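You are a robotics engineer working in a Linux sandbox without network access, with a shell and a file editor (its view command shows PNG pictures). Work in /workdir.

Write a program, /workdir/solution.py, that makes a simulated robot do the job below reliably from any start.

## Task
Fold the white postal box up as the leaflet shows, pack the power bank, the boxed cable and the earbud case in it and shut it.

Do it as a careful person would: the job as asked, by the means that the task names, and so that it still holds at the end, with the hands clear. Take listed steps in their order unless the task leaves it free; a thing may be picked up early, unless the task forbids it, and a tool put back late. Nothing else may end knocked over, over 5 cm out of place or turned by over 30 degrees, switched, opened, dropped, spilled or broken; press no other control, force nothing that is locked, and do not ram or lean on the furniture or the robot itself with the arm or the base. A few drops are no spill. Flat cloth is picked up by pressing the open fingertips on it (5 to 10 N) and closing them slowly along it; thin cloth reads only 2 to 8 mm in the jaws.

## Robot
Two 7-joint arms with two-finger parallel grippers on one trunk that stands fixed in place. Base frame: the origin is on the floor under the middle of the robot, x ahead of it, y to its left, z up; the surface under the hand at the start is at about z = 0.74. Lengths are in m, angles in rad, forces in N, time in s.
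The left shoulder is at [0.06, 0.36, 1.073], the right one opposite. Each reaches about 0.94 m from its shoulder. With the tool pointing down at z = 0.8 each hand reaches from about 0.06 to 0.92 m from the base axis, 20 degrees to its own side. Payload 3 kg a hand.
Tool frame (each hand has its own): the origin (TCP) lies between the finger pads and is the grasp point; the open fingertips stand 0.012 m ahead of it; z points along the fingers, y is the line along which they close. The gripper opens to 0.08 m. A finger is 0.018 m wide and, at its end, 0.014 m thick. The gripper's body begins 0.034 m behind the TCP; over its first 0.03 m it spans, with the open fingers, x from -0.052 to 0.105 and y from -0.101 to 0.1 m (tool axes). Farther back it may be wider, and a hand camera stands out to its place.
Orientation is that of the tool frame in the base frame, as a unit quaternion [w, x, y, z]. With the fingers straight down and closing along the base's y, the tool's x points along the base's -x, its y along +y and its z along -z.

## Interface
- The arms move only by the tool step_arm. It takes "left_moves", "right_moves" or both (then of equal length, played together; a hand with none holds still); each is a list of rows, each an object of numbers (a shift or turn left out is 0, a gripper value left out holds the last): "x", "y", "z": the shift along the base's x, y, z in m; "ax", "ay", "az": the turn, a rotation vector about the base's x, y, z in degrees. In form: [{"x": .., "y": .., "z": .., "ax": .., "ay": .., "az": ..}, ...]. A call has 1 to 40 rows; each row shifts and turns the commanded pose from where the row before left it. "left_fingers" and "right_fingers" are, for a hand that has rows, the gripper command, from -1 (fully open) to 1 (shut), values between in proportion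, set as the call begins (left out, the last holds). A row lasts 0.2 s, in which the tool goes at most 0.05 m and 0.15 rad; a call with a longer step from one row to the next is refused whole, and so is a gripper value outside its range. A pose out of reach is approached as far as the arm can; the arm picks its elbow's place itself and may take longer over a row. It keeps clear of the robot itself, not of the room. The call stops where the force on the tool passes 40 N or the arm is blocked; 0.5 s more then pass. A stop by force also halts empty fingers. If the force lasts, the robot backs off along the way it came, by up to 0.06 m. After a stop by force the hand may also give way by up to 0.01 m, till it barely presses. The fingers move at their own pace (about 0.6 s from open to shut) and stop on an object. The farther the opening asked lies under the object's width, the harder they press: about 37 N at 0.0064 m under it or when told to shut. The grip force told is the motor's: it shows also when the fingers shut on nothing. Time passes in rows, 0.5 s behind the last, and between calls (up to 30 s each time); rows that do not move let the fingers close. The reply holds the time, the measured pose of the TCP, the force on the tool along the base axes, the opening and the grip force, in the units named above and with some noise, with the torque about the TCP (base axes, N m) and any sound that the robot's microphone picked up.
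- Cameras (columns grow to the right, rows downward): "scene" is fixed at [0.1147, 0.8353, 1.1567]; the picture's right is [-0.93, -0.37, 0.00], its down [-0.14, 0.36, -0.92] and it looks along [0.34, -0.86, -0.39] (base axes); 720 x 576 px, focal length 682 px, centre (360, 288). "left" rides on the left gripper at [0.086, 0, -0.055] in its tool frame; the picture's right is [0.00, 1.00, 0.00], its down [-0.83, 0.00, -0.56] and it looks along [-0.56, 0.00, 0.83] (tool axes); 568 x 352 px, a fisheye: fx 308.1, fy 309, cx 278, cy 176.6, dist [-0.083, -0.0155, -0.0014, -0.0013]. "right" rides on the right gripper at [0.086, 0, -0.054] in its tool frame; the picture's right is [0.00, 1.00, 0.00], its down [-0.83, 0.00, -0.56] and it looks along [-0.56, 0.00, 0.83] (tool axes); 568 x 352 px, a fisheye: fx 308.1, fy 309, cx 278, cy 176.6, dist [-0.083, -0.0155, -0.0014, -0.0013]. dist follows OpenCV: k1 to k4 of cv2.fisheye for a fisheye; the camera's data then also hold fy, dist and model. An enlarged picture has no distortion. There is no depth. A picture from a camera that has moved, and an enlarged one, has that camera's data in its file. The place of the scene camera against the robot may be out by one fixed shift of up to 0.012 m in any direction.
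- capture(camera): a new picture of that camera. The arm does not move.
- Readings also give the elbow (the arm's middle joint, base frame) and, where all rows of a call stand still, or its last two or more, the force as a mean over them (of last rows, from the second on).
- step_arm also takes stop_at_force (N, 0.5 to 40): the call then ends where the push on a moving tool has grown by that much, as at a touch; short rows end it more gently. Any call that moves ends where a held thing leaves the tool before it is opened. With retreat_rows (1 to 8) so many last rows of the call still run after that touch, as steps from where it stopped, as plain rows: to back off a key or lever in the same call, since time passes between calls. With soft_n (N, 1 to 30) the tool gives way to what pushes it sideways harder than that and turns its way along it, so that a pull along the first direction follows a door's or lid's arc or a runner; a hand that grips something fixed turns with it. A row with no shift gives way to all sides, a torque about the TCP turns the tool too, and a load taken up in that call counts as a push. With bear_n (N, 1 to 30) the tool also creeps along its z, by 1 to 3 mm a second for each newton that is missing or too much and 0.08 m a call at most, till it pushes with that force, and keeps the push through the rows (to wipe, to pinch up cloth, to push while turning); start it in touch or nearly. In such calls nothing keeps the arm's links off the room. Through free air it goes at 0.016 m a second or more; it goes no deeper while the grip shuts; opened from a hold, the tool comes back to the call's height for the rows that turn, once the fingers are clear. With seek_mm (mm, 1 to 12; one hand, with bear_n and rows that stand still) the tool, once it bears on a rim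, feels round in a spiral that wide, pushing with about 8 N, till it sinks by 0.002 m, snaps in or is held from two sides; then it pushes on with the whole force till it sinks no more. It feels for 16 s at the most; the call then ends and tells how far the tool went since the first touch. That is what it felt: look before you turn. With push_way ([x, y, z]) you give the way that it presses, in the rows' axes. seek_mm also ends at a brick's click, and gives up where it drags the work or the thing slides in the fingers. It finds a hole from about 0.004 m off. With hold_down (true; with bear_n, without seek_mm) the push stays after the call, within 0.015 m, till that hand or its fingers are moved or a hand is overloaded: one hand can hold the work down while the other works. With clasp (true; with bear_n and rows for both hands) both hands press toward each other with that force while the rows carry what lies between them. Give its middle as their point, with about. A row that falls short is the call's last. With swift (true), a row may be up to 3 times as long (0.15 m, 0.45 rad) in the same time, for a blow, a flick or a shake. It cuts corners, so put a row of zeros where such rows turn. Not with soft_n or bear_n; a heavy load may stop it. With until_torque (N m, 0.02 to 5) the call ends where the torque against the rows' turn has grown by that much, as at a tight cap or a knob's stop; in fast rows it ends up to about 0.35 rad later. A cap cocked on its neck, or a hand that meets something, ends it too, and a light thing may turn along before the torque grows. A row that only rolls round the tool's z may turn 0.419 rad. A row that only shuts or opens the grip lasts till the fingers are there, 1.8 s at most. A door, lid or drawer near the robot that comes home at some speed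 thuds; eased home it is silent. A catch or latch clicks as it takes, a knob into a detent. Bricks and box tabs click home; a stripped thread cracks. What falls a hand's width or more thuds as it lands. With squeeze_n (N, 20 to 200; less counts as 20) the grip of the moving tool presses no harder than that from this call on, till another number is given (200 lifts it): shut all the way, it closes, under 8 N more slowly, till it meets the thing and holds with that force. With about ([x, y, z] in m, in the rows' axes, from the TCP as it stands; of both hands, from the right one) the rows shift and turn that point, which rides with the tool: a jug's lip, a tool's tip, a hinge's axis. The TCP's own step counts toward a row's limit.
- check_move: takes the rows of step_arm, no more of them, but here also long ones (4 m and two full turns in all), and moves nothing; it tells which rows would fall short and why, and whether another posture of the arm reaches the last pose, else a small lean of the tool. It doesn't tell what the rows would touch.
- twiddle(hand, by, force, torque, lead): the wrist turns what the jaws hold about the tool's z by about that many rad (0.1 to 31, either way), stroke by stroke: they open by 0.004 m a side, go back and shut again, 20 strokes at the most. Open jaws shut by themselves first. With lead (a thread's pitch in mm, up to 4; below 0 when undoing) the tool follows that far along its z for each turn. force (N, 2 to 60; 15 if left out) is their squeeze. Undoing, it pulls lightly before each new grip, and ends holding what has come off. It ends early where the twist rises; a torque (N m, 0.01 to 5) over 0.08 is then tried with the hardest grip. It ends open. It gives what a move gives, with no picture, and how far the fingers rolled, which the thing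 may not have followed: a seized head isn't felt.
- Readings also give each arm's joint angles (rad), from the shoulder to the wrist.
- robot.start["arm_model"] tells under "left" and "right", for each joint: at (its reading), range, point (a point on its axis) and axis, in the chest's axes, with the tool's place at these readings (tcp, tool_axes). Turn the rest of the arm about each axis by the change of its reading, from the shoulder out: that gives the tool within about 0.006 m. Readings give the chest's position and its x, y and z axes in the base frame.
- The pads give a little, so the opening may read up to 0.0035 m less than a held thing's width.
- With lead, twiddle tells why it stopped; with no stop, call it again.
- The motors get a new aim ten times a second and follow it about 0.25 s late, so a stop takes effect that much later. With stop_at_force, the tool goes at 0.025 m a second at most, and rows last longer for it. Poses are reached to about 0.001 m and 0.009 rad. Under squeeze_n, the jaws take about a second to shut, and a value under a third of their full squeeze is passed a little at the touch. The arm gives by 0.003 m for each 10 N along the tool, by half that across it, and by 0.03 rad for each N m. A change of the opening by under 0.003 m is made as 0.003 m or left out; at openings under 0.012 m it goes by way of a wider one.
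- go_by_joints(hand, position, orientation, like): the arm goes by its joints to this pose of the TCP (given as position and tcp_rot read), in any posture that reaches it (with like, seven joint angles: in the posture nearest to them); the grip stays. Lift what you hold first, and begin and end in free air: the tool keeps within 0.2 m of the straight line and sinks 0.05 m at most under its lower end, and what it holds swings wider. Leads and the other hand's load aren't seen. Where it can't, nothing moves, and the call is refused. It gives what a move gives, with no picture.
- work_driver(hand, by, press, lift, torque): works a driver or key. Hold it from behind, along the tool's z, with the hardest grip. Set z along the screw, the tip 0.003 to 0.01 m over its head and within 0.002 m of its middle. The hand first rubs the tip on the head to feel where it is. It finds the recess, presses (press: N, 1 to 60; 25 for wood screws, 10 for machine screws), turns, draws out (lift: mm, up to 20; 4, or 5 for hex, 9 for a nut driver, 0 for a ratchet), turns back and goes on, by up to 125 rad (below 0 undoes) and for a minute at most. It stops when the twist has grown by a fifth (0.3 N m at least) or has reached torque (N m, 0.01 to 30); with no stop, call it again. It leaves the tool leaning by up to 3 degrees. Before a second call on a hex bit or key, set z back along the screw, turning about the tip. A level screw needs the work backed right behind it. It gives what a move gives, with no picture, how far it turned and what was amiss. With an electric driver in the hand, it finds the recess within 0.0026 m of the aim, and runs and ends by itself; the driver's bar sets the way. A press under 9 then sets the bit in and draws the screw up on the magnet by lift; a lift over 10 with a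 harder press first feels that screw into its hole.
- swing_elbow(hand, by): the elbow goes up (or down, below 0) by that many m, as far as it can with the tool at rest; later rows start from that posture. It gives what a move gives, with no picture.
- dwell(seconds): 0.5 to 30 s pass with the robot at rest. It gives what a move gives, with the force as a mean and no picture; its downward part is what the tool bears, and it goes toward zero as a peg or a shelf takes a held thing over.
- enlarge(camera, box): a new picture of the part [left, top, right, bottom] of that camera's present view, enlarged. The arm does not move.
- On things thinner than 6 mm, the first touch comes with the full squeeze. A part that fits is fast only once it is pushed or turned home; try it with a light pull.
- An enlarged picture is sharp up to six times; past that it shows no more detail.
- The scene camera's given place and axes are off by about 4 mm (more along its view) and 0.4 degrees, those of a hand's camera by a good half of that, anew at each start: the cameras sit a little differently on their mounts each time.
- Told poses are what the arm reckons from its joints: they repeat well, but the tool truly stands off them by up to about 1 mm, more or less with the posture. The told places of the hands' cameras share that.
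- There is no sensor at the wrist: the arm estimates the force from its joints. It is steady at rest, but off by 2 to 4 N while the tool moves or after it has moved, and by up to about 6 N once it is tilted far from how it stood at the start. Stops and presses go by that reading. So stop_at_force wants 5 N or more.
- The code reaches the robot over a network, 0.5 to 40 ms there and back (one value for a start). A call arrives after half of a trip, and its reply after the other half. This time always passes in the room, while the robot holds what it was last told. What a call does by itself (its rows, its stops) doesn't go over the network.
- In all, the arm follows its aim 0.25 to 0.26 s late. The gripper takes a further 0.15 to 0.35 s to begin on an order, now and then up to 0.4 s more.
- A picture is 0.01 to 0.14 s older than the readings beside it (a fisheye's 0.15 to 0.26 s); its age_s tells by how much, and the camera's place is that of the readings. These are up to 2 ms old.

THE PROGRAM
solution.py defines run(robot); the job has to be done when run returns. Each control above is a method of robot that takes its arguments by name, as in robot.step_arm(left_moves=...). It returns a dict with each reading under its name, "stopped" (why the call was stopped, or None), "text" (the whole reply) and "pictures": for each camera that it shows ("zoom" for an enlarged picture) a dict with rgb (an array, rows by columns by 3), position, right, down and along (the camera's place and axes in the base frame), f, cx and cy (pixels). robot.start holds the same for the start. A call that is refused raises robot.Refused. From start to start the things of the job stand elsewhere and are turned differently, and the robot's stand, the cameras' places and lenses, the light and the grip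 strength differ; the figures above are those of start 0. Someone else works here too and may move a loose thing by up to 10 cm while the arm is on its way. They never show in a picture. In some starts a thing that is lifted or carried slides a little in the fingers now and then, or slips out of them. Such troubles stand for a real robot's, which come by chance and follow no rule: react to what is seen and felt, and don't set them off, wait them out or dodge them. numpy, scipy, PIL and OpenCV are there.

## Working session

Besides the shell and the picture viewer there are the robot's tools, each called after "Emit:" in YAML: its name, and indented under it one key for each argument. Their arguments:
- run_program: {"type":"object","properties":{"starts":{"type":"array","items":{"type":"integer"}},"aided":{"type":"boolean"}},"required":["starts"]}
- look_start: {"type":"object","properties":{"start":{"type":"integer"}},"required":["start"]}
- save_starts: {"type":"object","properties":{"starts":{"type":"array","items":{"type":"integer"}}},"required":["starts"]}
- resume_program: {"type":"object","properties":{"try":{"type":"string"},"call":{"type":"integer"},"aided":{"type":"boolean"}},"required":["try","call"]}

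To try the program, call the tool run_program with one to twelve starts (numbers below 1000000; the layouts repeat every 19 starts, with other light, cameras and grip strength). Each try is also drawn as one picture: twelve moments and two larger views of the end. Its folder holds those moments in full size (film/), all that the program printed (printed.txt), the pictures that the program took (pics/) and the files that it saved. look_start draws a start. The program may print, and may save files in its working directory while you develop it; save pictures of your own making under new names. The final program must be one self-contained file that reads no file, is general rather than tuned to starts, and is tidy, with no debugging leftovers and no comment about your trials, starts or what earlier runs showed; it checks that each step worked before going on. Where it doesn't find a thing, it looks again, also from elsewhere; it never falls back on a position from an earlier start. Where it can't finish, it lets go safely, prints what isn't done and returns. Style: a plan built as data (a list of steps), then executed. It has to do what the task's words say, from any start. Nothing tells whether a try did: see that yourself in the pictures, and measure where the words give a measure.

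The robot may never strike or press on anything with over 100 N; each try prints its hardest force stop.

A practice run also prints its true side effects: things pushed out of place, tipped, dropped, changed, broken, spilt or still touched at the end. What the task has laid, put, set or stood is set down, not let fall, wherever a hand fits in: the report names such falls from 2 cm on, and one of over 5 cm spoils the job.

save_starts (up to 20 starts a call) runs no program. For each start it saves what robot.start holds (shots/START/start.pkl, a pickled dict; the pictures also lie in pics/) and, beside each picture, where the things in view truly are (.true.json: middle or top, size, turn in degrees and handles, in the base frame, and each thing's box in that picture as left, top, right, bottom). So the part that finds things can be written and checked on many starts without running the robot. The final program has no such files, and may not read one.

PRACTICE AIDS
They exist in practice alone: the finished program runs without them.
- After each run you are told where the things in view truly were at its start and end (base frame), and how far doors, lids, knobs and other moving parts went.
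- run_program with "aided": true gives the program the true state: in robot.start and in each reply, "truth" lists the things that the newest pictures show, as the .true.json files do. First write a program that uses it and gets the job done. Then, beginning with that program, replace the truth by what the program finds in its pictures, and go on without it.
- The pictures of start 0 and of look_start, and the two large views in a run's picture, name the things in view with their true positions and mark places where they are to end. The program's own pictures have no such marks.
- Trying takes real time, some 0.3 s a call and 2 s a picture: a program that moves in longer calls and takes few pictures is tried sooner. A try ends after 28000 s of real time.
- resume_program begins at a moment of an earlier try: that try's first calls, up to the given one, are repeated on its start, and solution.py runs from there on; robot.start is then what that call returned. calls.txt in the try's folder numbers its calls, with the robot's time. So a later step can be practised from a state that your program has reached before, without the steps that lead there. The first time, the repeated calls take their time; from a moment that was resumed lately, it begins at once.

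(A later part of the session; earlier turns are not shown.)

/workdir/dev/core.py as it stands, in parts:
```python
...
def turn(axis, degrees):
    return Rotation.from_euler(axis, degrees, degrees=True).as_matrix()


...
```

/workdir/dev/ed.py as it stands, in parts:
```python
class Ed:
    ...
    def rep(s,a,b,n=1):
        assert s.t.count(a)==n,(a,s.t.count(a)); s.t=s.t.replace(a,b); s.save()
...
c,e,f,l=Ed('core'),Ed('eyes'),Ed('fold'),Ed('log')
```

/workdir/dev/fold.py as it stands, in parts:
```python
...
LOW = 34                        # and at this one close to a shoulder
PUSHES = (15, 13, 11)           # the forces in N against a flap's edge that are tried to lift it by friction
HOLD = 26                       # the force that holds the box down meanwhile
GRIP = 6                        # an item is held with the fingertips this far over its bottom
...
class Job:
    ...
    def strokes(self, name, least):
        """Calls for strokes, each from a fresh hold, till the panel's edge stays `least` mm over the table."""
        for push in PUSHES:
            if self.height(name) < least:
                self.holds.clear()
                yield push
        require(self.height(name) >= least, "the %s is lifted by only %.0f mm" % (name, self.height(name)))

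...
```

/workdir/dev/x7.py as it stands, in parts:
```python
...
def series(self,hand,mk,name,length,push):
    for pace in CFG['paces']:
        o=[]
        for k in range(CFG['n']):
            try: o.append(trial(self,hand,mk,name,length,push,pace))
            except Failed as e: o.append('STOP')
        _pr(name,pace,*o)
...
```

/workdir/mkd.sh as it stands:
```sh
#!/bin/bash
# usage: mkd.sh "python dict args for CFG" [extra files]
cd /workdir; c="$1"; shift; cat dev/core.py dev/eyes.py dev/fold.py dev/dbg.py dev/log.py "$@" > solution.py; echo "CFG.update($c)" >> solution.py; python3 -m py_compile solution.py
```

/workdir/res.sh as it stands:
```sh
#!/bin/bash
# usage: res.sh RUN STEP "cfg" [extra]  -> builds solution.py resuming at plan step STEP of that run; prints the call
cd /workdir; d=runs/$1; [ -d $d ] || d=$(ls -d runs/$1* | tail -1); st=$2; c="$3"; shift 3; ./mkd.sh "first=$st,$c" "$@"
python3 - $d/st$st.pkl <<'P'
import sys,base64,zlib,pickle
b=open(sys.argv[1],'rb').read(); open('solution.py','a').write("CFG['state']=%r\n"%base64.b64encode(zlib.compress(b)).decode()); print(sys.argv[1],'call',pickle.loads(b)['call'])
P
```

```bash
cd /workdir && sed -n 481,960p dev/fold.py
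```

```text
        length, width = ITEMS[name]
        place, rot = self.raised(self.arms.aim[hand], clearance)
        back = np.array([min(place[0], foot[0][0] + 0.06), *place[1:]])
        path = [self.raised(self.arms.aim[hand], LOW), (place + off_shoulder(place), rot), (back + off_shoulder(back), rot)]
        self.go(hand, [*path, self.raised(foot, clearance)], pace=20, spin=7, rest=2)
        require(self.in_jaws(hand, name), "the %s has slipped out" % name)
        if offset is not None:
            expected = length / 2 - (offset if hand == self.box.lid_hand else -offset)
            reach = sticking_out(self.state, self.picture(hand), name, self.arms.pose(hand))
            require(abs(reach - expected) < 9, "the %s has slid by %.0f mm in the jaws" % (name, reach - expected))
        try:
            self.go(hand, [over(-2)], pace=5, stop_at_force=7)
        except Failed:
            require(self.arms.pose(hand)[0][2] < over(12)[0][2], "the %s doesn't reach the bottom" % name)
        self.load, self.items[name] = None, self.items[name]._replace(middle=foot[0][:2])
        self.arms.grip(hand, width + 7, squeeze_n=200)
        self.rise(hand, pace=20)
        self.go(hand, [self.raised(self.arms.aim[hand], 130)], jaws={hand: 80}, rest=2)
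        self.look_at(hand, name)

    def in_box(self, name):
        return (np.abs(self.box.local((*self.items[name].middle, 0))[:2]) < (100, 75)).all()

    def packed(self, name):
        (x, y, _), item = BERTHS[name], self.items[name]
        off = self.box.local((*item.middle, 0))[:2] - (x, y)
        return abs(off[0]) < 9 and abs(off[1]) < 12 and abs(sin(item.angle - self.state["yaw"])) > cos(12)

    def pack(self, name):
        x, y, offset = BERTHS[name]
        self.clear_the_way()
        self.look(self.box.front_hand)
        hand, lean = self.approach(name, offset)
        require(not lean, "the %s lies too close to the shoulder" % name)
        if not self.packed(name):
            self.pick(hand, name, 65)
            self.put(hand, name, self.box.pose((x, y + offset, 2 * HALF), 90 if hand == self.box.front_hand else -90), 65, offset)
        self.withdraw(hand)
        require(self.packed(name), "the %s isn't in its place" % name)

    # ------------------------------------------------------------ working a flap

    def meet_edge(self, hand, flap, length, push):
        """Feels for the table beside the flap's edge and slides the pad's corner lightly along it against that edge.
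        Returns how far inside the edge the hand is then aimed."""
        self.go(hand, [flap.pose(length + 6, SAFE)], jaws={hand: flap.width}, rest=1)
        self.arms.reckon(hand)
        self.go(hand, [flap.pose(length + 5, 8)], pace=20)
        free = self.arms.force(hand)
        self.go(hand, [flap.pose(length + 4, -1.8)], pace=3)
        inset, level = 1.5, np.clip(flap.corner(self.arms.pose(hand))[1], -0.3, 1.7) - 1
        self.go(hand, [flap.pose(length + 4, level)])
        while inset < 16:
            self.go(hand, [flap.pose(length - inset, level)], pace=2)
            felt = self.arms.force(hand) - free
            lack = push - felt @ flap.outward
            if lack < 2:
                break
            inset, level = inset + min(0.4 * lack, 3), level + np.clip(0.2 * (felt[2] - 4), -0.8, 1.2)
        return inset

    def lift_flap(self, hand, flap, edges, push):
        """Pushes the pad against the flap's edge and takes it along `edges` by friction."""
        length, give, path = edges[0][0], 0.45 * push, []
        inset = self.meet_edge(hand, flap, length, push)
        for along, up, slope in edges[1:]:
            deep, lead = give + push * min(slope / 95, 0.4), min(slope / 4, 4)
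            path.append(flap.pose(along - deep * cos(slope) - lead * sin(slope) + give - inset,
                                  up - deep * sin(slope) + lead * cos(slope) - 0.5))
        self.go(hand, path, pace=6)
        self.go(hand, [flap.pose(length + 6, 0.7 * up)], pace=10)

    def strokes(self, name, least):
        """Calls for strokes, each from a fresh hold, till the panel's edge stays `least` mm over the table."""
        for push in PUSHES:
            if self.height(name) < least:
                self.holds.clear()
                yield push
        require(self.height(name) >= least, "the %s is lifted by only %.0f mm" % (name, self.height(name)))

    def push_flap(self, hand, flap, length, last, dwell):
        """Pushes a flap that stands a little open on to `last` degrees and lets it come back."""
        def behind(a):
            if a <= 90:
                return flap.pose((length - 3) * cos(a) + HALF * sin(a), max(2.0, HALF + length * sin(a) - 8 - 6 * cos(a)))
            return flap.pose((length - 8) * cos(a) + HALF * sin(a), HALF + (length - 8) * sin(a) - HALF * cos(a))

        self.go(hand, [flap.pose(length + 8, SAFE)], jaws={hand: flap.width})
        self.go(hand, [flap.pose(length + 8, 20), flap.pose(length + 6, 3)], pace=15)
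        self.go(hand, [behind(a) for a in steps(18, last, 7)], pace=7)
        if dwell:
            self.wait(dwell)
        self.go(hand, [behind(a) for a in steps(last, last / 2 - 12, 12)[1:]], pace=15)

    def check_angle(self, hand, name, least):
        self.look(hand)
        require(self.state[name] >= least, "the %s stands at only %.0f degrees" % (name, self.state[name]))

    # ------------------------------------------------------------ the folds

    def tilt_floor(self):
        """Bends the near crease from the other end: the near side is held on the table, and the floor
        is tilted up by the far side, which already stands a little open."""
        hand = self.box.front_hand

        def behind(tilt, bend):
            along, up, slope = chain((203.2, 45), (tilt, bend))
            return flap.pose(along + HALF * sin(slope), max(up - 10, 3))

        self.hold(self.box.lid_hand, (-115, 22), 0, (0, 0), HOLD, 60)
        flap = Flap(self.box, (-101.6, -32), (1, 0), 90, 10, 50)
        arc = [behind(a, 42 + 3 * self.attempt - a / 8) for a in steps(0, 42, 3)]
        self.unsure.update({"near side": range(50), "far side": range(70)})
        self.go(hand, [self.in_lane(flap.pose(256, SAFE), -120), flap.pose(256, SAFE)], jaws={hand: flap.width})
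        self.go(hand, [flap.pose(256, 20), flap.pose(254, 3)], pace=15)
        self.go(hand, [behind(0, 15), *arc], pace=7)
        self.wait(4)
        self.go(hand, [*arc[::-1], flap.pose(256, 20)], pace=12)
        self.leave(hand, -120)
        self.freshen()
        self.look(hand)

    def lift_side(self, side):
        hand, name = self.box.front_hand, SIDES[side] + "side"
        if side < 0 and self.height(name) < 3 and self.attempt % 2 == 0:
            self.tilt_floor()
        for push in self.strokes(name, 8):
            self.hold(self.box.lid_hand, (0, 28), -90, (0, 20), HOLD)
            flap = Flap(self.box, (101.6 * side, -32), (side, 0), 90, 22)
            self.unsure[name] = ANY_ANGLE
            self.go(hand, [self.in_lane(flap.pose(51, SAFE), -120)])
            self.lift_flap(hand, flap, [chain([45], [a]) for a in steps(0, 60, 2.5)], push)
            self.leave(hand, -120)
            self.look(hand)

    def fold_side(self, side):
        hand, name = self.box.front_hand, SIDES[side] + "side"
        self.lift_side(side)
        self.hold(self.box.lid_hand, (0, 45), -90, (0, 4), HOLD)
        flap = Flap(self.box, (101.6 * side, -52), (side, 0), 90, 20)
        self.unsure.update({name: ANY_ANGLE, **{SIDES[side] + ear: range(-38, 4) for ear in ("front ear", "back ear")}})
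        self.go(hand, [self.in_lane(flap.pose(53, SAFE), -110)])
        self.push_flap(hand, flap, 45, 161, 15)
        self.leave(hand, -110)
        self.check_angle(hand, name, 82)

    def fold_ear(self, side, end):
        """end: -1 for a front ear, 1 for a back ear. The shut fingers lean away from the ear, so
        that they push it low down and don't tip the side that it hangs on. They rise a little
        as it passes square, so that its corner doesn't catch in a slot of the floor."""
        hand, name = self.box.front_hand, SIDES[side] + ("front ear" if end < 0 else "back ear")

        def behind(a, gap=0, z=11):
            off = 8.7 * abs(cos(a)) + 13 * abs(sin(a)) + HALF + gap
            inward, outward = 36 * sin(a) - off * cos(a), 36 * cos(a) + off * sin(a)
            lean = side * 6 * cos(a), end * 17 * max(sin(a), 0)
            return self.box.pose((side * (101.6 - inward), end * (73.1 + outward), z), 0, lean)

        if end < 0:
            self.hold(self.box.lid_hand, (0, 105), -90, (0, 4), 20)
        else:
            self.hold(self.box.lid_hand, (0, 250), -90, (0, 20), 22)
        self.unsure[name] = [*range(-60, -26), *range(10, 124)]      # splayed out as before, or pushed in
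        self.go(hand, [self.in_lane(behind(-40, 4, 150), -150), behind(-40, 4, SAFE)], jaws={hand: 0})
        self.go(hand, [behind(-40, 4)], pace=25)
        self.go(hand, [behind(a, 0, 11 + max(5 - abs(a - 105) / 8, 0)) for a in steps(-40, 154, 10)], pace=9)
        self.wait(6)
        self.go(hand, [behind(a, 0, 11 + (154 - a) / 20) for a in steps(154, 65, 15)[1:]], pace=15)
        self.check_angle(hand, name, 78)

    def lift_front(self):
        hand = self.box.front_hand
        for push in self.strokes("front wall", 10):
            self.hold(self.box.lid_hand, (0, 45), -90, (0, 4), HOLD)
            flap = Flap(self.box, (-18, -76.6), (0, -1), 180, 22, 60)
            self.unsure["inner wall"] = range(60)
            self.lift_flap(hand, flap, [chain(FRONT, (0, a, min(a, 16))) for a in steps(0, 28, 1.6)], push)
            self.look(hand)

    def raise_front(self):
        hand = self.box.front_hand

        def behind(angles, inset, tilt):
            along, up, slope = chain(FRONT, angles)
            steep = max(slope, 90 - tilt)
            along += HALF * sin(slope) - inset * cos(slope) - 9 * cos(steep)
            up += HALF - HALF * cos(slope) - inset * sin(slope) - 9 * sin(steep)
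            return flap.pose(along, max(up, FINGER * sin(tilt)), tilt)

        self.lift_front()
        self.hold(self.box.lid_hand, (0, 45), -90, (0, 4), HOLD)
        flap = Flap(self.box, (0, -76.6), (0, -1), 0, 0, 45)
        self.unsure.update({"front wall": range(70), "inner wall": range(44)})
        self.go(hand, [flap.pose(103, SAFE, 6)], jaws={hand: 45})
        self.go(hand, [flap.pose(103, 10, 6)], pace=20)
        self.go(hand, [flap.pose(101, 1.5, 6)], pace=3)
        self.go(hand, [behind((0, 6, 5), 5, 6), behind((1, 11, 9), 6, 6), behind((3, 16, 14), 5, 12), behind((9, 19, 16), 3, 22),
                       behind((20, 19, 16), 1, 32), *(behind((a, 18, 15), 0, 35) for a in steps(28, 68, 8))], pace=6, spin=5)
        self.wait(4)
        self.go(hand, [behind((a, 10, 5), -3, 35) for a in (60, 40, 20)], pace=15)
        self.look(hand)
        require(self.height("front wall") >= 53, "the front wall doesn't stay raised")

    def roll_front(self):
        if self.state["wall top"]:
            return
        self.unsure.update({"far side": range(66, 94), "near side": range(66, 94), "front wall": range(10, 94), "inner wall": range(184)})
        if self.state["front wall"] < 80 or self.state["inner wall"] < 100:
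            self.press(self.box.lid_hand, (0, 62), -90, (0, 4), HOLD)
            self.tip_inner_wall()
            self.curl_inner_wall()
        else:
            self.go(self.box.front_hand, [self.inner_tip(-43, z, 0, 60) for z in (SAFE, 12)], pace=15, jaws={self.box.front_hand: 60})
        self.lock_front()

    def inner_tip(self, y, z, tilt, width):
        """The front hand's pose with the inner fingertip there and the wrist tilted away from the box."""
        return self.box.pose((0, y, z), 0, (0, -tilt), (0, width / 2))

    def slide(self, *stations):
        for y, z, tilt, width in stations:
            self.insist(self.box.front_hand, self.inner_tip(y, z, tilt, width), pace=3, spin=3, jaws={self.box.front_hand: width})

    def tip_inner_wall(self):
        """The inner finger pushes the front upright and tips the inner wall over the ears. Where the
        inner wall already hangs over that far, it is the outer finger that pushes."""
        hand, rest = self.box.front_hand, self.state["front wall"] + self.state["inner wall"]
        bent = max(rest - 77, 0) / 2

        def behind(wall, gap=0):
            along, up, slope = chain((*FRONT[:2], 14), (wall, 6 + bent, 24 + bent))
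            off = HALF + gap + FINGER * max(0, sin(slope + 35))
            return self.inner_tip(-76.6 - along - off * sin(slope), max(HALF + up - off * cos(slope), 37), 35, 42)

        if rest < 128:
            path, width = [behind(30, 14), *map(behind, steps(36, 88, 6))], 42
        else:
            path, width = [self.inner_tip(y, z, 45, 80) for y, z in ((-86, 114), (-52, 80), (-26, 88))], 80
        self.go(hand, [self.in_lane(self.raised(path[0], 150), -200), self.in_lane(path[0], -200)], jaws={hand: width})
        self.go(hand, path[:1], pace=20)
        self.go(hand, path[1:], pace=7)
        self.slide(*([(-62, 62, 35, 42), (-56, 57, 35, 42)] if width == 42 else [(-40, 76, 45, 60)]))

    def curl_inner_wall(self):
        """The hand slides down over the wall, the inner finger close to its top so that both creases there give."""
        self.slide((-45, 54, 35, 42), (-60, 55, 35, 34), (-59, 44, 32, 31), (-54, 35, 26, 31))
        self.go(self.box.lid_hand, [self.box.pose((0, y, z), -90, (0, 4)) for y, z in ((62, 16), (100, 30), (190, SAFE))], pace=15)
        self.slide((-50, 22, 8, 29), (-49.5, 11, -10, 29))

    def lock_front(self):
        """Squeezes the double wall at its foot, so that the tabs slide along the floor without
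        jamming, and pushes it down till they click into their slots; if need be, again from higher up."""
        hand, self.arms.sounds = self.box.front_hand, ""
        self.slide((-44, 4, -8, 35), *((width - 80.5, 4, -5, width) for width in (27, 20, 13, 7)))
        for z, lean, width in ((4, 2, 7), (-3, 2, 7), (-9, 2, 7), (-9, -2, 7), (6, 0, 15), (15, 0, 15),
                               (14, 2, 6), (3, 2, 6), (-4, 2, 6), (-9, 2, 6), (-9, 5, 6), (-9, -2, 6)):
            if "click" not in self.arms.sounds:
                with suppress(Failed):
                    self.insist(hand, self.box.pose((0, -73.2 - 0.7 * lean, z), 0, (5, lean)), pace=2, spin=3, jaws={hand: width})
        require("click" in self.arms.sounds, "the tabs haven't clicked home")
        self.state, self.unsure = {**self.state, **LOCKED}, {}
        self.arms.grip(hand, 20)
        self.look(hand)

    def lift_wing(self, side):
        hand, name = self.box.lid_hand, SIDES[side] + "wing"
        for push in self.strokes(name, 7):
            self.hold(self.box.front_hand, (0, 178), 90, (0, -20), HOLD, 70)
            flap = Flap(self.box, (97 * side, 226), (side, 0), -90, 22)
            self.unsure[name] = ANY_ANGLE
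            self.go(hand, [self.in_lane(flap.pose(43, SAFE), 290)])
            self.lift_flap(hand, flap, [chain([37], [a]) for a in steps(0, 60, 2.5)], push)
            self.leave(hand, 290)
            self.look(hand)

    def fold_wing(self, side):
        hand, name = self.box.lid_hand, SIDES[side] + "wing"
        self.lift_wing(side)
        self.hold(self.box.front_hand, (0, 178), 90, (0, -20), HOLD, 70)
        flap = Flap(self.box, (97 * side, 228), (side, 0), -90, 22)
        self.unsure[name] = ANY_ANGLE
        self.go(hand, [self.in_lane(flap.pose(45, SAFE), 290)])
        self.push_flap(hand, flap, 37, 160, 10)
        self.leave(hand, 290)
        self.check_angle(hand, name, 86)

    def lift_lid_flap(self):
        hand = self.box.lid_hand
        for push in self.strokes("lid flap", 7):
            self.hold(self.box.front_hand, (-12, 170), 0, (-20, 0), HOLD, 70)
            flap = Flap(self.box, (20, 264.6), (0, 1), -180, 22, 60)
            self.unsure["lid flap"] = range(50)
            self.go(hand, [self.in_lane(flap.pose(43, 150), 340)])
            self.lift_flap(hand, flap, [chain([37], [a]) for a in steps(0, 60, 2.5)], push)
            self.leave(hand, 340)
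            self.look(hand)

    def fold_lid_flap(self):
        """The flap is left well short of upright: springing out against the wall, it will keep the lid shut."""
        hand = self.box.lid_hand
        if self.state["lid flap"] >= 57:
            return
        self.lift_lid_flap()
        self.hold(self.box.front_hand, (-12, 170), 0, (-20, 0), HOLD, 70)
        flap = Flap(self.box, (22, 264.6), (0, 1), -180, 22, 60)
        self.unsure["lid flap"] = ANY_ANGLE
        self.go(hand, [self.in_lane(flap.pose(45, 150), 340)])
        self.push_flap(hand, flap, 37, min(138 + 8 * self.attempt, 160), 0)
        self.leave(hand, 340)
        self.park(self.box.front_hand, -135, 90)
        self.state["lid flap"] = 65
        self.look_over_lid()
        require(self.state["lid flap"] >= 57, "the lid's flap stands at only %.0f degrees" % self.state["lid flap"])

    # ------------------------------------------------------------ shutting

    def lid_slope(self):
        return self.state["back wall"] + self.state["lid"]

    def shut(self):
        self.freshen()
        self.look(self.box.front_hand)
        if self.lid_slope() < 150:
            self.steady_front()
        self.unsure.update({"back wall": range(94), "lid": range(98)})
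        if self.lid_slope() < 168:
            self.park(self.box.lid_hand, 330, -180)
            self.swing_lid(*self.raise_back())
            self.tuck_flap()
        self.press_lid()
        self.state["lid flap"] = 86
        self.look(self.box.front_hand)
        require(self.lid_slope() >= 174, "the lid doesn't stay shut")
        self.freshen()

    def steady_front(self):
        """The front hand bears on the front wall's top, leaning well back to let the lid's flap pass."""
        hand = self.box.front_hand
        self.go(hand, [self.box.pose((0, -78, z), 90, (0, -41)) for z in (SAFE, 56)], jaws={hand: 80})
        self.go(hand, [self.box.pose((0, -76.5, 40), 90, (0, -41))], pace=3)
        self.look_over_lid()

    def raise_back(self):
        """Lifts the lid by its flap and keeps it straight, so that it is the back wall's crease that gives.
        Returns the angles that the wall and the lid are left at."""
        hand, wall, lid = self.box.lid_hand, self.state["back wall"], self.state["lid"]

        def on_flap(wall, lid, out=20):
            along, up, slope = chain((45, 143, out), (wall, lid, 68 - wall / 7))
            return self.box.pose((0, 76.6 + along, HALF + up), -180, (0, 90 - slope))

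        if wall > 18:
            return wall, lid
        self.go(hand, [self.raised(on_flap(wall, lid, 60), 130), on_flap(wall, lid, 60)], jaws={hand: 24})
        self.go(hand, [on_flap(wall, lid)], pace=10)
        self.insist(hand, on_flap(wall, lid), jaws={hand: 0}, squeeze_n=20, rest=6)
        require(self.arms.opening(hand) > 0.5, "the lid's flap isn't in the jaws")
        self.go(hand, [on_flap(a, lid + min(a, 10)) for a in steps(wall, 58, 3)], pace=8, spin=4)
        self.arms.wait(6)
        self.go(hand, [on_flap(a, lid + a / 7) for a in steps(55, 27, 7)], pace=12, spin=4)
        self.insist(hand, self.arms.aim[hand], jaws={hand: 40}, squeeze_n=200)
        self.go(hand, [on_flap(27, lid + 4, 60)], pace=15)
        return 25, lid

    def swing_lid(self, wall, lid):
        """The outer finger swings the lid over till the wings are in, then slides back behind the back wall,
        which leaves the lid under the inner finger."""
        hand, flap = self.box.lid_hand, Flap(self.box, (0, 76.6), (0, 1), -180, 0)

        def behind(wall, lid, inset, tilt, gap=0):
            along, up, slope = chain((45, 143), (wall, lid))
            steep = max(slope, 90 - tilt)
            return flap.pose(along - inset * cos(steep) + (HALF + gap) * sin(steep),
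                             HALF + up - inset * sin(steep) - (HALF + gap) * cos(steep), tilt)

        start = behind(wall, lid, 11, 38, 22)
        self.go(hand, [self.raised(self.arms.aim[hand], 230), self.raised(start, 230), start], jaws={hand: 80})
        path = [behind(wall, lid, 11, 38)]
        path += [behind(a, 5 + a / 5, 11 + a / 15, 35) for a in steps(24, 90, 6) if 5 + 1.2 * a > wall + lid]
        path += [behind(90, a, 17, a + 2) for a in steps(32, 44, 6) if a == 44 or a + 90 > wall + lid]
        path += [behind(90, 45, 80, 47, 2), behind(90, 45, 143, 47, 2)]
        self.go(hand, [*path, flap.pose(11, 48, 47), flap.pose(10, 39, 48), flap.pose(1.4, 39, 48)], pace=8, spin=4)

    def tuck_flap(self):
        """The sides of the front hand's fingers lead the flap's edge in over the front wall, and the lid is lowered."""
        hand, other = self.box.front_hand, self.box.lid_hand
        brace = Flap(self.box, (0, 76.6), (0, 1), -180, 0)

        def edge(y, z):
            return self.box.pose((0, y, z), 90, (0, -22), (0, 8.5))

        self.go(hand, [self.box.pose((0, y, 56), 90, (0, -41)) for y in (-84, -125)], pace=10)
        self.go(other, [brace.pose(1.4, 35, 28)], pace=4, spin=3)
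        self.go(hand, [edge(-108, 66)], pace=10)
        self.go(hand, [edge(-88, 65), edge(-76, 59), edge(-61, 56)], pace=3)
        self.arms.move({hand: [edge(-62, 56), edge(-66, 56)], other: [brace.pose(1.4, 33, 18)]}, pace=1.5, spin=2)
        self.go(hand, [edge(-90, 60)], pace=10)
        with suppress(Failed):
            self.go(hand, [edge(-105, 72)], pace=10)
        self.go(other, [brace.pose(1.4, 34, 9)], pace=2, spin=2)
        self.wait(10)
        self.rise(other, 230, pace=10)

    def press_lid(self):
        """Presses the lid down near its front edge, till it lies level with the walls."""
        hand = self.box.front_hand
        self.stand_back(self.box.lid_hand)
        self.rise(hand, 100)
        self.go(hand, [self.box.pose((0, -45, z), 90) for z in (100, 85)], rest=1)
        self.arms.reckon(hand)
        self.go(hand, [self.box.pose((0, -45, 47), 90)], pace=3, stop_at_force=15)
        self.wait(10)
        self.rise(hand, pace=5)


# ---------------------------------------------------------------- the plan

PLAN = [
    ("find the things", Job.survey),
    ("make room for the work on the front", Job.make_room, ON_FRONT),
    ("lay the blank square", Job.square_up, 7),
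    ("lift the far side", Job.lift_side, 1),
    ("lift the near side", Job.lift_side, -1),
    ("fold the far side up", Job.fold_side, 1),
    ("fold the near side up", Job.fold_side, -1),
    ("raise the elbow at the front", Job.freshen, ELBOW_OUT, ELBOW_UP),
    ("lay the blank square again", Job.square_up, 12),
    ("fold the far front ear in", Job.fold_ear, 1, -1),
    ("fold the near front ear in", Job.fold_ear, -1, -1),
    ("lift the front", Job.lift_front),
    ("raise the front wall", Job.raise_front),
    ("roll the inner wall in", Job.roll_front),
    ("make room for the work on the back", Job.make_room, ON_BACK),
    ("lay the box square", Job.square_up, 25),
    ("fold the far back ear in", Job.fold_ear, 1, 1),
    ("fold the near back ear in", Job.fold_ear, -1, 1),
    ("make room for the work on the lid", Job.make_room, ON_LID),
    ("lay the box square again", Job.square_up, 20),
    ("turn both elbows out", Job.freshen, ELBOW_OUT, ELBOW_OUT),
    ("lift the far wing", Job.lift_wing, 1),
    ("fold the far wing up", Job.fold_wing, 1),
    ("raise the elbow at the lid", Job.freshen, ELBOW_UP, ELBOW_OUT),
    ("lift the near wing", Job.lift_wing, -1),
    ("fold the near wing up", Job.fold_wing, -1),
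    ("turn both elbows out again", Job.freshen, ELBOW_OUT, ELBOW_OUT),
    ("lift the lid's flap", Job.lift_lid_flap),
    ("fold the lid's flap up", Job.fold_lid_flap),
    *(("pack the " + name, Job.pack, name) for name in ITEMS),
    ("shut the lid", Job.shut),
]
TRIES = 6


def carry_out(job, move, arguments):
    """Does one step; after a mishap it takes stock and tries again. Tells whether the step worked."""
    for job.attempt in range(TRIES):
        try:
            if job.attempt:
                job.take_stock()
            move(job, *arguments)
            return True
        except (Failed, job.robot.Refused) as trouble:
            print("  %s" % trouble)
    return False


def run(robot):
    job = Job(robot)
    for number, (title, move, *arguments) in enumerate(PLAN):
        print(title)
        if not carry_out(job, move, arguments):
            with suppress(Failed, robot.Refused):
                job.let_go()
            print("Not done: " + "; ".join(step[0] for step in PLAN[number:]))
            return
    print("The box is packed and shut.")
```

```bash
cd /workdir && cp dev/fold.py dev/fold_v14.py && python3 - <<'E'
exec(open('/workdir/dev/ed.py').read())
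f.rep('''PUSHES = (15, 13, 11)           # the forces in N against a flap's edge that are tried to lift it by friction
HOLD = 26 ''','''LIGHT = (15, 13, 11)            # the forces in N against a flap's edge that are tried to lift it by friction
FIRM = (19, 22, 16)             # and those for a stiff crease
HOLD = 26 ''')
f.rep('''    def strokes(self, name, least):
        """Calls for strokes, each from a fresh hold, till the panel's edge stays `least` mm over the table."""
        for push in PUSHES:
''','''    def strokes(self, name, least, *series):
        """Calls for strokes, each from a fresh hold, till the panel's edge stays `least` mm over the table.
        The attempts take the series of forces in turn."""
        for push in series[self.attempt % len(series)]:
''')
f.rep('for push in self.strokes(name, 8):','for push in self.strokes(name, 8, LIGHT, LIGHT, FIRM):')
f.rep('self.strokes("front wall", 10)','self.strokes("front wall", 10, LIGHT)')
f.rep('self.strokes(name, 7)','self.strokes(name, 7, LIGHT, FIRM)')
f.rep('self.strokes("lid flap", 7)','self.strokes("lid flap", 7, FIRM)')
E
cat dev/ed.py; grep -n "strokes\|PUSHES" dev/*.py | grep -v "_v[0-9]" | grep -v "^dev/x"; ./res.sh 145_start60 27 "last=99"
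```

```text
class Ed:
    def __init__(s,n): s.p='/workdir/dev/%s.py'%n; s.t=open(s.p).read()
    def rep(s,a,b,n=1):
        assert s.t.count(a)==n,(a,s.t.count(a)); s.t=s.t.replace(a,b); s.save()
    def between(s,a,b,new):
        i=s.t.index(a); j=s.t.index(b,i) if b else len(s.t); s.t=s.t[:i]+new+s.t[j:]; s.save()
    def save(s): open(s.p,'w').write(s.t)
c,e,f,l=Ed('core'),Ed('eyes'),Ed('fold'),Ed('log')
dev/fold.py:554:    def strokes(self, name, least, *series):
dev/fold.py:555:        """Calls for strokes, each from a fresh hold, till the panel's edge stays `least` mm over the table.
dev/fold.py:609:        for push in self.strokes(name, 8, LIGHT, LIGHT, FIRM):
dev/fold.py:655:        for push in self.strokes("front wall", 10, LIGHT):
dev/fold.py:749:        for push in self.strokes(name, 7, LIGHT, FIRM):
dev/fold.py:771:        for push in self.strokes("lid flap", 7, FIRM):
runs/145_start60/st27.pkl call 495
```

Emit:
resume_program:
  try: "145_start60"
  call: 495
  aided: true

```text
start 60: the program ran to its end; ended at 1102 s after 158 calls; force stops 0; side effects: none; picture: runs/149_start60/film.png
truly, at the start (base frame, m): white postal box middle [0.712, 0.056, 0.741], turned 6.0 degrees; power bank middle [0.613, 0.446, 0.75], turned -58.0 degrees; white postal box inside top [0.712, 0.058, 0.743], turned 6.0 degrees; boxed cable middle [0.597, -0.212, 0.75], turned -9.0 degrees; earbud case middle [0.697, -0.446, 0.75], turned 52.0 degrees; white postal box left front ear middle [0.6, -0.059, 0.741], turned to -0.0 degrees (shut 90.0, open 0.0); white postal box left lid wing middle [0.578, 0.239, 0.741], turned to 0.0 degrees (shut 90.0, open 0.0); white postal box left back ear middle [0.578, 0.141, 0.741], turned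 to 0.0 degrees (shut 90.0, open 0.0); white postal box inner wall middle [0.728, -0.094, 0.741], turned to 0.0 degrees (shut 90.0, open 0.0); white postal box wall top middle [0.725, -0.069, 0.741], turned to -0.0 degrees (shut 90.0, open 0.0); white postal box front wall middle [0.723, -0.043, 0.741], turned to -0.0 degrees (shut 90.0, open 0.0); white postal box left side middle [0.589, 0.043, 0.741], turned to 0.0 degrees (shut 90.0, open 0.0); white postal box lid middle [0.691, 0.248, 0.741], turned to 0.0 degrees (shut 90.0, open 0.0); white postal box lid flap middle [0.682, 0.337, 0.741], turned to 0.0 degrees (shut 90.0, open 0.0); white postal box back wall middle [0.701, 0.155, 0.741], turned to -0.0 degrees (shut 90.0, open 0.0); white postal box right lid wing middle [0.805, 0.263, 0.741], turned to 0.0 degrees (shut 90.0, open 0.0)
truly, at the end (base frame, m): white postal box middle [0.653, -0.119, 0.741], turned -2.0 degrees; power bank middle [0.605, -0.117, 0.753], turned -93.0 degrees; white postal box inside top [0.653, -0.117, 0.743], turned -2.0 degrees; boxed cable middle [0.703, -0.116, 0.753], turned 88.0 degrees; earbud case middle [0.652, -0.143, 0.753], turned 88.0 degrees; white postal box wall top middle [0.65, -0.193, 0.787], turned to 80.1 degrees (shut 90.0, open 0.0); white postal box front wall middle [0.65, -0.196, 0.764], turned to 89.4 degrees (shut 90.0, open 0.0); white postal box lid flap middle [0.65, -0.184, 0.768], turned to 86.6 degrees (shut 90.0, open 0.0); white postal box inner wall middle [0.65, -0.189, 0.766], turned to 98.8 degrees (shut 90.0, open 0.0); white postal box right front ear middle [0.723, -0.196, 0.764], turned to 89.6 degrees (shut 90.0, open 0.0); white postal box lid middle [0.653, -0.112, 0.786],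 turned to 92.9 degrees (shut 90.0, open 0.0); white postal box right lid wing middle [0.75, -0.119, 0.769], turned to 91.5 degrees (shut 90.0, open 0.0); white postal box right side middle [0.755, -0.124, 0.764], turned to 89.2 degrees (shut 90.0, open 0.0); white postal box left lid wing middle [0.557, -0.111, 0.769], turned to 93.0 degrees (shut 90.0, open 0.0); white postal box left side middle [0.552, -0.115, 0.764], turned to 90.1 degrees (shut 90.0, open 0.0); white postal box back wall middle [0.656, -0.041, 0.764], turned to 87.2 degrees (shut 90.0, open 0.0)
truly, parts that move: white postal box left front ear turns from 90 (shut) to 0 (open) degrees: -0 at the start, -0 to 89.6 on the way, 89.6 at the end; white postal box left lid wing turns from 90 (shut) to 0 (open) degrees: 0 at the start, 0 to 93.2 on the way, 93 at the end; white postal box left back ear turns from 90 (shut) to 0 (open) degrees: 0 at the start, 0 to 90.1 on the way, 89.4 at the end; white postal box inner wall turns from 90 (shut) to 0 (open) degrees: 0 at the start, 0 to 98.8 on the way, 98.8 at the end; white postal box wall top turns from 90 (shut) to 0 (open) degrees: -0 at the start, -0 to 80.1 on the way, 80.1 at the end; white postal box front wall turns from 90 (shut) to 0 (open) degrees: -0 at the start, -0 to 90.5 on the way, 89.4 at the end; white postal box left side turns from 90 (shut) to 0 (open) degrees: 0 at the start, 0 to 90.1 on the way, 90.1 at the end; white postal box lid turns from 90 (shut) to 0 (open) degrees: 0 at the start, 0 to 92.9 on the way, 92.9 at the end
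lflap=24/26 lflap=65/65 bwall=89/87 lid=104/93
[32] END call 653 t=1102
```

```bash
cd /workdir && ./mkd.sh "last=99" && cat dev/dbg.py | head -80
```

```text
# ---- debugging helpers
HIDE=[]
np.set_printoptions(precision=1, suppress=True, linewidth=200)
PIV={'inner wall':(0,-.1285),'wall top':(0,-.1216),'front wall':(0,-.0766),'right front ear':(.1247,-.0731),'left front ear':(-.1247,-.0731),'right lid wing':(.097,.1933),'left lid wing':(-.097,.1933),'right back ear':(.1247,.0731),'left back ear':(-.1247,.0731),'right side':(.1016,0),'left side':(-.1016,0),'lid':(0,.1216),'lid flap':(0,.2646),'back wall':(0,.0766)}
def true_frame(th):
    A=[(0,0)];Bq=[th['white postal box']['centre'][:2]]
    for k,v in PIV.items():
        t=th.get('white postal box '+k)
        if t and t['pivot'][2]<0.7435: A.append(v);Bq.append(t['pivot'][:2])
    if len(A)<4: return Frame(*Bq[0],th['white postal box']['yaw'])
    A=np.array(A);Bq=np.array(Bq);a=A-A.mean(0);b=Bq-Bq.mean(0)
    yaw=np.degrees(np.arctan2((a[:,0]*b[:,1]-a[:,1]*b[:,0]).sum(),(a*b).sum()))
    return Frame(*(Bq.mean(0)-turn('z',yaw)[:2,:2]@A.mean(0)),yaw)
def peek(job,tag='',cams=('scene',)):
    T={}
    for c in cams:
        if c=='zoom':
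            sc=job.robot.start['pictures']['scene'] if 'scene' in job.robot.start.get('pictures',{}) else job.robot.capture(camera='scene')['pictures']['scene']
            d=job.box.world([0,20,30])-sc['position']; z=d@sc['along']; u,v=sc['cx']+sc['f']*(d@sc['right'])/z, sc['cy']+sc['f']*(d@sc['down'])/z; w=sc['f']*0.2/z
            r=job.robot.enlarge(camera='scene',box=[max(0,int(u-w)),max(0,int(v-w*.8)),min(720,int(u+w)),min(576,int(v+w*.8))])
        else: r=job.robot.capture(camera=c)
        for t in r.get('truth',[]): T[t['name']]=t
    bx=T.get('white postal box')
    ab=lambda k:''.join(w[0] if i<len(k.split())-1 else w[:4] for i,w in enumerate(k.split()))
    print('  ##',tag,'t=%.0f'%job.arms.last['clock'],bx and (job.box.local(bx['centre']),bx['yaw'],bx['tilt']),' '.join('%s=%.0f'%(ab(k[17:]),t['now']) for k,t in T.items() if 'now' in t and abs(t['now'])>1 and not any(w in k for w in HIDE)))
    return T
def tell(job,hand,tag=''):
    a=job.arms; tip=lambda p:job.box.local(p[0]+p[1][:,2]*0.012)
    print('   ',tag,hand[0],tip(a.pose(hand)),'err',tip(a.pose(hand))-tip(a.aim[hand]),'F',a.force(hand)@job.box.axes,'o=%.1f'%a.opening(hand),*[(k,v) for k,v in a.last.items() if 'sound' in k or 'hear' in k or 'micro' in k])
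def resync(job,hands=HANDS,dz=0.03):
    a=job.arms; a.last=job.robot.step_arm(**{h+'_moves':[{'z':dz/3}]*3+[{}]*2 for h in hands})
    a.aim.update({h:a.pose(h) for h in hands})
def swiv(job):
    o=[]
    for h in HANDS:
        sg=1 if h=='left' else -1; sh=np.array([.06,.36*sg,1.073]); p,r=job.arms.pose(h); u=p-0.21*r[:,2]-sh; u/=np.linalg.norm(u)
        e=np.array(job.arms.last[h+'_elbow'])-sh; up=np.array([0,0,1.])-u*u[2]; up/=np.linalg.norm(up)
        o.append(round(float(np.degrees(np.arctan2(e@np.cross(up,u)*sg,e@up)))))
    return o
def pad(job,hand,flap,tag=''):
    a=job.arms; p0,r0=flap.pose(0,0); c=r0.T@(flap.box.world((*flap.hinge,0))-p0)
    def at(p):
        q=flap.box.local(p[0]+p[1]@c); return np.array([(q[:2]-flap.hinge)@flap.out,q[2]])
    f=a.force(hand)@flap.box.axes; z=a.pose(hand)[1][:,2]@flap.box.axes
    print('   ',tag,'pad',at(a.pose(hand)),'cmd',at(a.aim[hand]),'tilt %.1f'%-np.degrees(np.arcsin(z[:2]@flap.out)),'F',np.array([f[:2]@flap.out,f[2]]),swiv(job))
```

Emit:
run_program:
  starts: [66,68,70,71,72,73,74,75,76,79]
  aided: true

```text
start 66: the program ran to its end; ended at 1175 s after 634 calls; force stops 2, the hardest at 41 N; side effects: none; picture: runs/150_start66/film.png
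truly, at the start (base frame, m): white postal box middle [0.372, 0.027, 0.741], turned -6.0 degrees; power bank middle [0.45, 0.487, 0.75], turned 154.0 degrees; white postal box inside top [0.372, 0.029, 0.743], turned -6.0 degrees; boxed cable middle [0.369, -0.253, 0.75], turned 57.0 degrees; earbud case middle [0.249, -0.221, 0.75], turned -21.0 degrees; box leaflet middle [0.663, 0.137, 0.873], turned -91.0 degrees; white postal box right front ear middle [0.484, -0.088, 0.741], turned to -0.0 degrees (shut 90.0, open 0.0); white postal box right lid wing middle [0.507, 0.209, 0.741], turned to 0.0 degrees (shut 90.0, open 0.0); white postal box right side middle [0.495, 0.013, 0.741], turned to 0.0 degrees (shut 90.0, open 0.0); white postal box inner wall middle [0.355, -0.122, 0.741], turned to 0.0 degrees (shut 90.0, open 0.0); white postal box wall top middle [0.358, -0.097, 0.741], turned to -0.0 degrees (shut 90.0, open 0.0); white postal box lid flap middle [0.404, 0.308, 0.741], turned to 0.0 degrees (shut 90.0, open 0.0); white postal box front wall middle [0.361, -0.071, 0.741], turned to -0.0 degrees (shut 90.0, open 0.0); white postal box right back ear middle [0.506, 0.111, 0.741], turned to 0.0 degrees (shut 90.0, open 0.0); white postal box lid middle [0.394, 0.219, 0.741], turned to 0.0 degrees (shut 90.0, open 0.0); white postal box back wall middle [0.383, 0.126, 0.741], turned to -0.0 degrees (shut 90.0, open 0.0)
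truly, at the end (base frame, m): white postal box middle [0.363, -0.215, 0.741], turned -2.0 degrees; power bank middle [0.315, -0.213, 0.753], turned 88.0 degrees; white postal box inside top [0.363, -0.213, 0.743], turned -2.0 degrees; boxed cable middle [0.412, -0.213, 0.753], turned 87.0 degrees; earbud case middle [0.362, -0.239, 0.753], turned -92.0 degrees; white postal box wall top middle [0.36, -0.289, 0.787], turned to 80.4 degrees (shut 90.0, open 0.0); white postal box front wall middle [0.36, -0.292, 0.764], turned to 89.4 degrees (shut 90.0, open 0.0); white postal box inner wall middle [0.361, -0.285, 0.766], turned to 98.6 degrees (shut 90.0, open 0.0); white postal box lid flap middle [0.361, -0.28, 0.767], turned to 86.2 degrees (shut 90.0, open 0.0); white postal box right lid wing middle [0.459, -0.214, 0.768], turned to 93.2 degrees (shut 90.0, open 0.0); white postal box right side middle [0.464, -0.219, 0.764], turned to 91.5 degrees (shut 90.0, open 0.0); white postal box lid middle [0.363, -0.208, 0.786], turned to 93.4 degrees (shut 90.0, open 0.0); box leaflet middle [0.663, 0.137, 0.873], turned -91.0 degrees; white postal box right back ear middle [0.441, -0.144, 0.763], turned to 89.5 degrees (shut 90.0, open 0.0); white postal box back wall middle [0.366, -0.138, 0.764], turned to 87.2 degrees (shut 90.0, open 0.0); white postal box left lid wing middle [0.268, -0.207, 0.769], turned to 94.1 degrees (shut 90.0, open 0.0)
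truly, parts that move: white postal box right front ear turns from 90 (shut) to 0 (open) degrees: -0 at the start, -58.3 to 153.6 on the way, 89.6 at the end; white postal box right lid wing turns from 90 (shut) to 0 (open) degrees: 0 at the start, 0 to 156.6 on the way, 93.2 at the end; white postal box right side turns from 90 (shut) to 0 (open) degrees: 0 at the start, 0 to 154.3 on the way, 91.5 at the end; white postal box inner wall turns from 90 (shut) to 0 (open) degrees: 0 at the start, 0 to 109.5 on the way, 98.6 at the end; white postal box wall top turns from 90 (shut) to 0 (open) degrees: -0 at the start, -0 to 97.9 on the way, 80.4 at the end; white postal box lid flap turns from 90 (shut) to 0 (open) degrees: 0 at the start, 0 to 133.3 on the way, 86.2 at the end; white postal box front wall turns from 90 (shut) to 0 (open) degrees: -0 at the start, -0.3 to 91.5 on the way, 89.4 at the end; white postal box right back ear turns from 90 (shut) to 0 (open) degrees: 0 at the start, -58.3 to 154.3 on the way, 89.5 at the end
[13] heard click, click
[27] the arm stopped: stopped in row 24 (left hand): the force on the tool passed its limit at 41 N (the readings a
fside=40/25 nside=7/9 fside=22/25 nside=42/34 fside=92/92 nside=94/94 ffear=88/90 nfear=92/90 iwall=13/8 fwall=39/38 iwall=10/9 fbear=94/90 nbear=88/? fwing=26/25 fwing=92/93 nwing=18/17 nwing=93/94 lflap=18/18 lflap=66/67 bwall=88/87 lid=108/93
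[32] END call 634 t=1176

start 68: the program ran to its end; ended at 1050 s after 609 calls; force stops 0; side effects: none; picture: runs/150_start68/film.png
truly, at the start (base frame, m): white postal box middle [0.482, -0.078, 0.741], turned 15.0 degrees; power bank middle [0.629, 0.319, 0.75], turned 156.0 degrees; white postal box inside top [0.482, -0.076, 0.743], turned 15.0 degrees; boxed cable middle [0.615, -0.472, 0.75], turned 83.0 degrees; earbud case middle [0.481, -0.329, 0.75], turned 66.0 degrees; white postal box left front ear middle [0.39, -0.209, 0.741], turned to -0.0 degrees (shut 90.0, open 0.0); white postal box inner wall middle [0.522, -0.223, 0.741], turned to 0.0 degrees (shut 90.0, open 0.0); white postal box wall top middle [0.516, -0.199, 0.741], turned to -0.0 degrees (shut 90.0, open 0.0); white postal box front wall middle [0.509, -0.174, 0.741], turned to -0.0 degrees (shut 90.0, open 0.0); white postal box left side middle [0.363, -0.111, 0.741], turned to 0.0 degrees (shut 90.0, open 0.0); white postal box right lid wing middle [0.54, 0.141, 0.741], turned to 0.0 degrees (shut 90.0, open 0.0); white postal box right back ear middle [0.576, 0.05, 0.741], turned to 0.0 degrees (shut 90.0, open 0.0); white postal box right side middle [0.602, -0.045, 0.741], turned to 0.0 degrees (shut 90.0, open 0.0); white postal box lid middle [0.431, 0.108, 0.741], turned to 0.0 degrees (shut 90.0, open 0.0); white postal box back wall middle [0.456, 0.018, 0.741], turned to -0.0 degrees (shut 90.0, open 0.0); white postal box right front ear middle [0.629, -0.143, 0.741], turned to -0.0 degrees (shut 90.0, open 0.0)
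truly, at the end (base frame, m): white postal box middle [0.474, -0.061, 0.741], turned 0.0 degrees; power bank middle [0.425, -0.059, 0.753], turned 89.0 degrees; white postal box inside top [0.474, -0.06, 0.743], turned 0.0 degrees; boxed cable middle [0.522, -0.056, 0.753], turned 90.0 degrees; earbud case middle [0.474, -0.084, 0.753], turned 89.0 degrees; white postal box wall top middle [0.473, -0.135, 0.787], turned to 80.4 degrees (shut 90.0, open 0.0); white postal box front wall middle [0.473, -0.138, 0.764], turned to 89.4 degrees (shut 90.0, open 0.0); white postal box inner wall middle [0.473, -0.131, 0.766], turned to 98.6 degrees (shut 90.0, open 0.0); white postal box lid flap middle [0.474, -0.127, 0.767], turned to 86.5 degrees (shut 90.0, open 0.0); white postal box lid middle [0.474, -0.054, 0.786], turned to 93.1 degrees (shut 90.0, open 0.0); white postal box right lid wing middle [0.57, -0.058, 0.769], turned to 94.6 degrees (shut 90.0, open 0.0); white postal box right side middle [0.575, -0.062, 0.764], turned to 91.6 degrees (shut 90.0, open 0.0); white postal box left lid wing middle [0.378, -0.056, 0.769], turned to 94.2 degrees (shut 90.0, open 0.0); white postal box left side middle [0.373, -0.061, 0.764], turned to 91.2 degrees (shut 90.0, open 0.0); white postal box back wall middle [0.475, 0.016, 0.764], turned to 87.2 degrees (shut 90.0, open 0.0); white postal box right back ear middle [0.55, 0.012, 0.763], turned to 89.5 degrees (shut 90.0, open 0.0)
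truly, parts that move: white postal box left front ear turns from 90 (shut) to 0 (open) degrees: -0 at the start, -61.9 to 153 on the way, 89.6 at the end; white postal box inner wall turns from 90 (shut) to 0 (open) degrees: 0 at the start, 0 to 107.5 on the way, 98.6 at the end; white postal box wall top turns from 90 (shut) to 0 (open) degrees: -0 at the start, -0 to 98.1 on the way, 80.4 at the end; white postal box front wall turns from 90 (shut) to 0 (open) degrees: -0 at the start, -0.1 to 91.6 on the way, 89.4 at the end; white postal box left side turns from 90 (shut) to 0 (open) degrees: 0 at the start, 0 to 155.4 on the way, 91.2 at the end; white postal box right lid wing turns from 90 (shut) to 0 (open) degrees: 0 at the start, 0 to 159.1 on the way, 94.6 at the end; white postal box right back ear turns from 90 (shut) to 0 (open) degrees: 0 at the start, -63.1 to 151.9 on the way, 89.5 at the end; white postal box right side turns from 90 (shut) to 0 (open) degrees: 0 at the start, 0 to 155.8 on the way, 91.6 at the end
[13] heard click, click
fside=35/25 nside=8/10 fside=25/25 nside=37/32 fside=93/93 nside=93/93 ffear=90/? nfear=90/? iwall=13/8 fwall=39/39 iwall=9/10 fbear=86/89 nbear=88/? fwing=25/26 fwing=94/95 nwing=15/17 nwing=94/94 lflap=21/22 lflap=64/66 bwall=87/87 lid=92/93
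[32] END call 609 t=1050

start 70: the program ran to its end; ended at 1025 s after 561 calls; force stops 0; side effects: none; picture: runs/150_start70/film.png
truly, at the start (base frame, m): white postal box middle [0.534, 0.122, 0.741], turned 170.0 degrees; power bank middle [0.437, 0.363, 0.75], turned 92.0 degrees; white postal box inside top [0.534, 0.121, 0.743], turned 170.0 degrees; boxed cable middle [0.593, -0.359, 0.75], turned -125.0 degrees; earbud case middle [0.755, -0.167, 0.75], turned 140.0 degrees; white postal box lid flap middle [0.485, -0.156, 0.741], turned to 0.0 degrees (shut 90.0, open 0.0); white postal box inner wall middle [0.561, 0.271, 0.741], turned to 0.0 degrees (shut 90.0, open 0.0); white postal box wall top middle [0.556, 0.246, 0.741], turned to -0.0 degrees (shut 90.0, open 0.0); white postal box front wall middle [0.552, 0.22, 0.741], turned to -0.0 degrees (shut 90.0, open 0.0); white postal box left front ear middle [0.674, 0.201, 0.741], turned to -0.0 degrees (shut 90.0, open 0.0); white postal box left lid wing middle [0.612, -0.091, 0.741], turned to 0.0 degrees (shut 90.0, open 0.0); white postal box lid middle [0.5, -0.068, 0.741], turned to -0.0 degrees (shut 90.0, open 0.0); white postal box left side middle [0.657, 0.101, 0.741], turned to 0.0 degrees (shut 90.0, open 0.0); white postal box right front ear middle [0.43, 0.244, 0.741], turned to -0.0 degrees (shut 90.0, open 0.0); white postal box right lid wing middle [0.388, -0.051, 0.741], turned to 0.0 degrees (shut 90.0, open 0.0); white postal box right side middle [0.412, 0.144, 0.741], turned to 0.0 degrees (shut 90.0, open 0.0)
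truly, at the end (base frame, m): white postal box wall top middle [0.551, 0.142, 0.787], turned to 79.6 degrees (shut 90.0, open 0.0); white postal box front wall middle [0.551, 0.145, 0.764], turned to 89.5 degrees (shut 90.0, open 0.0); white postal box inner wall middle [0.551, 0.138, 0.766], turned to 99.3 degrees (shut 90.0, open 0.0); white postal box lid flap middle [0.551, 0.134, 0.765], turned to 85.6 degrees (shut 90.0, open 0.0); white postal box lid middle [0.553, 0.061, 0.785], turned to 94.1 degrees (shut 90.0, open 0.0); white postal box left side middle [0.653, 0.07, 0.764], turned to 91.6 degrees (shut 90.0, open 0.0); white postal box right lid wing middle [0.457, 0.062, 0.768], turned to 94.2 degrees (shut 90.0, open 0.0); white postal box right side middle [0.451, 0.067, 0.764], turned to 91.2 degrees (shut 90.0, open 0.0); white postal box back wall middle [0.554, -0.009, 0.764], turned to 87.3 degrees (shut 90.0, open 0.0); box leaflet middle [0.949, 0.003, 0.873], turned -96.0 degrees
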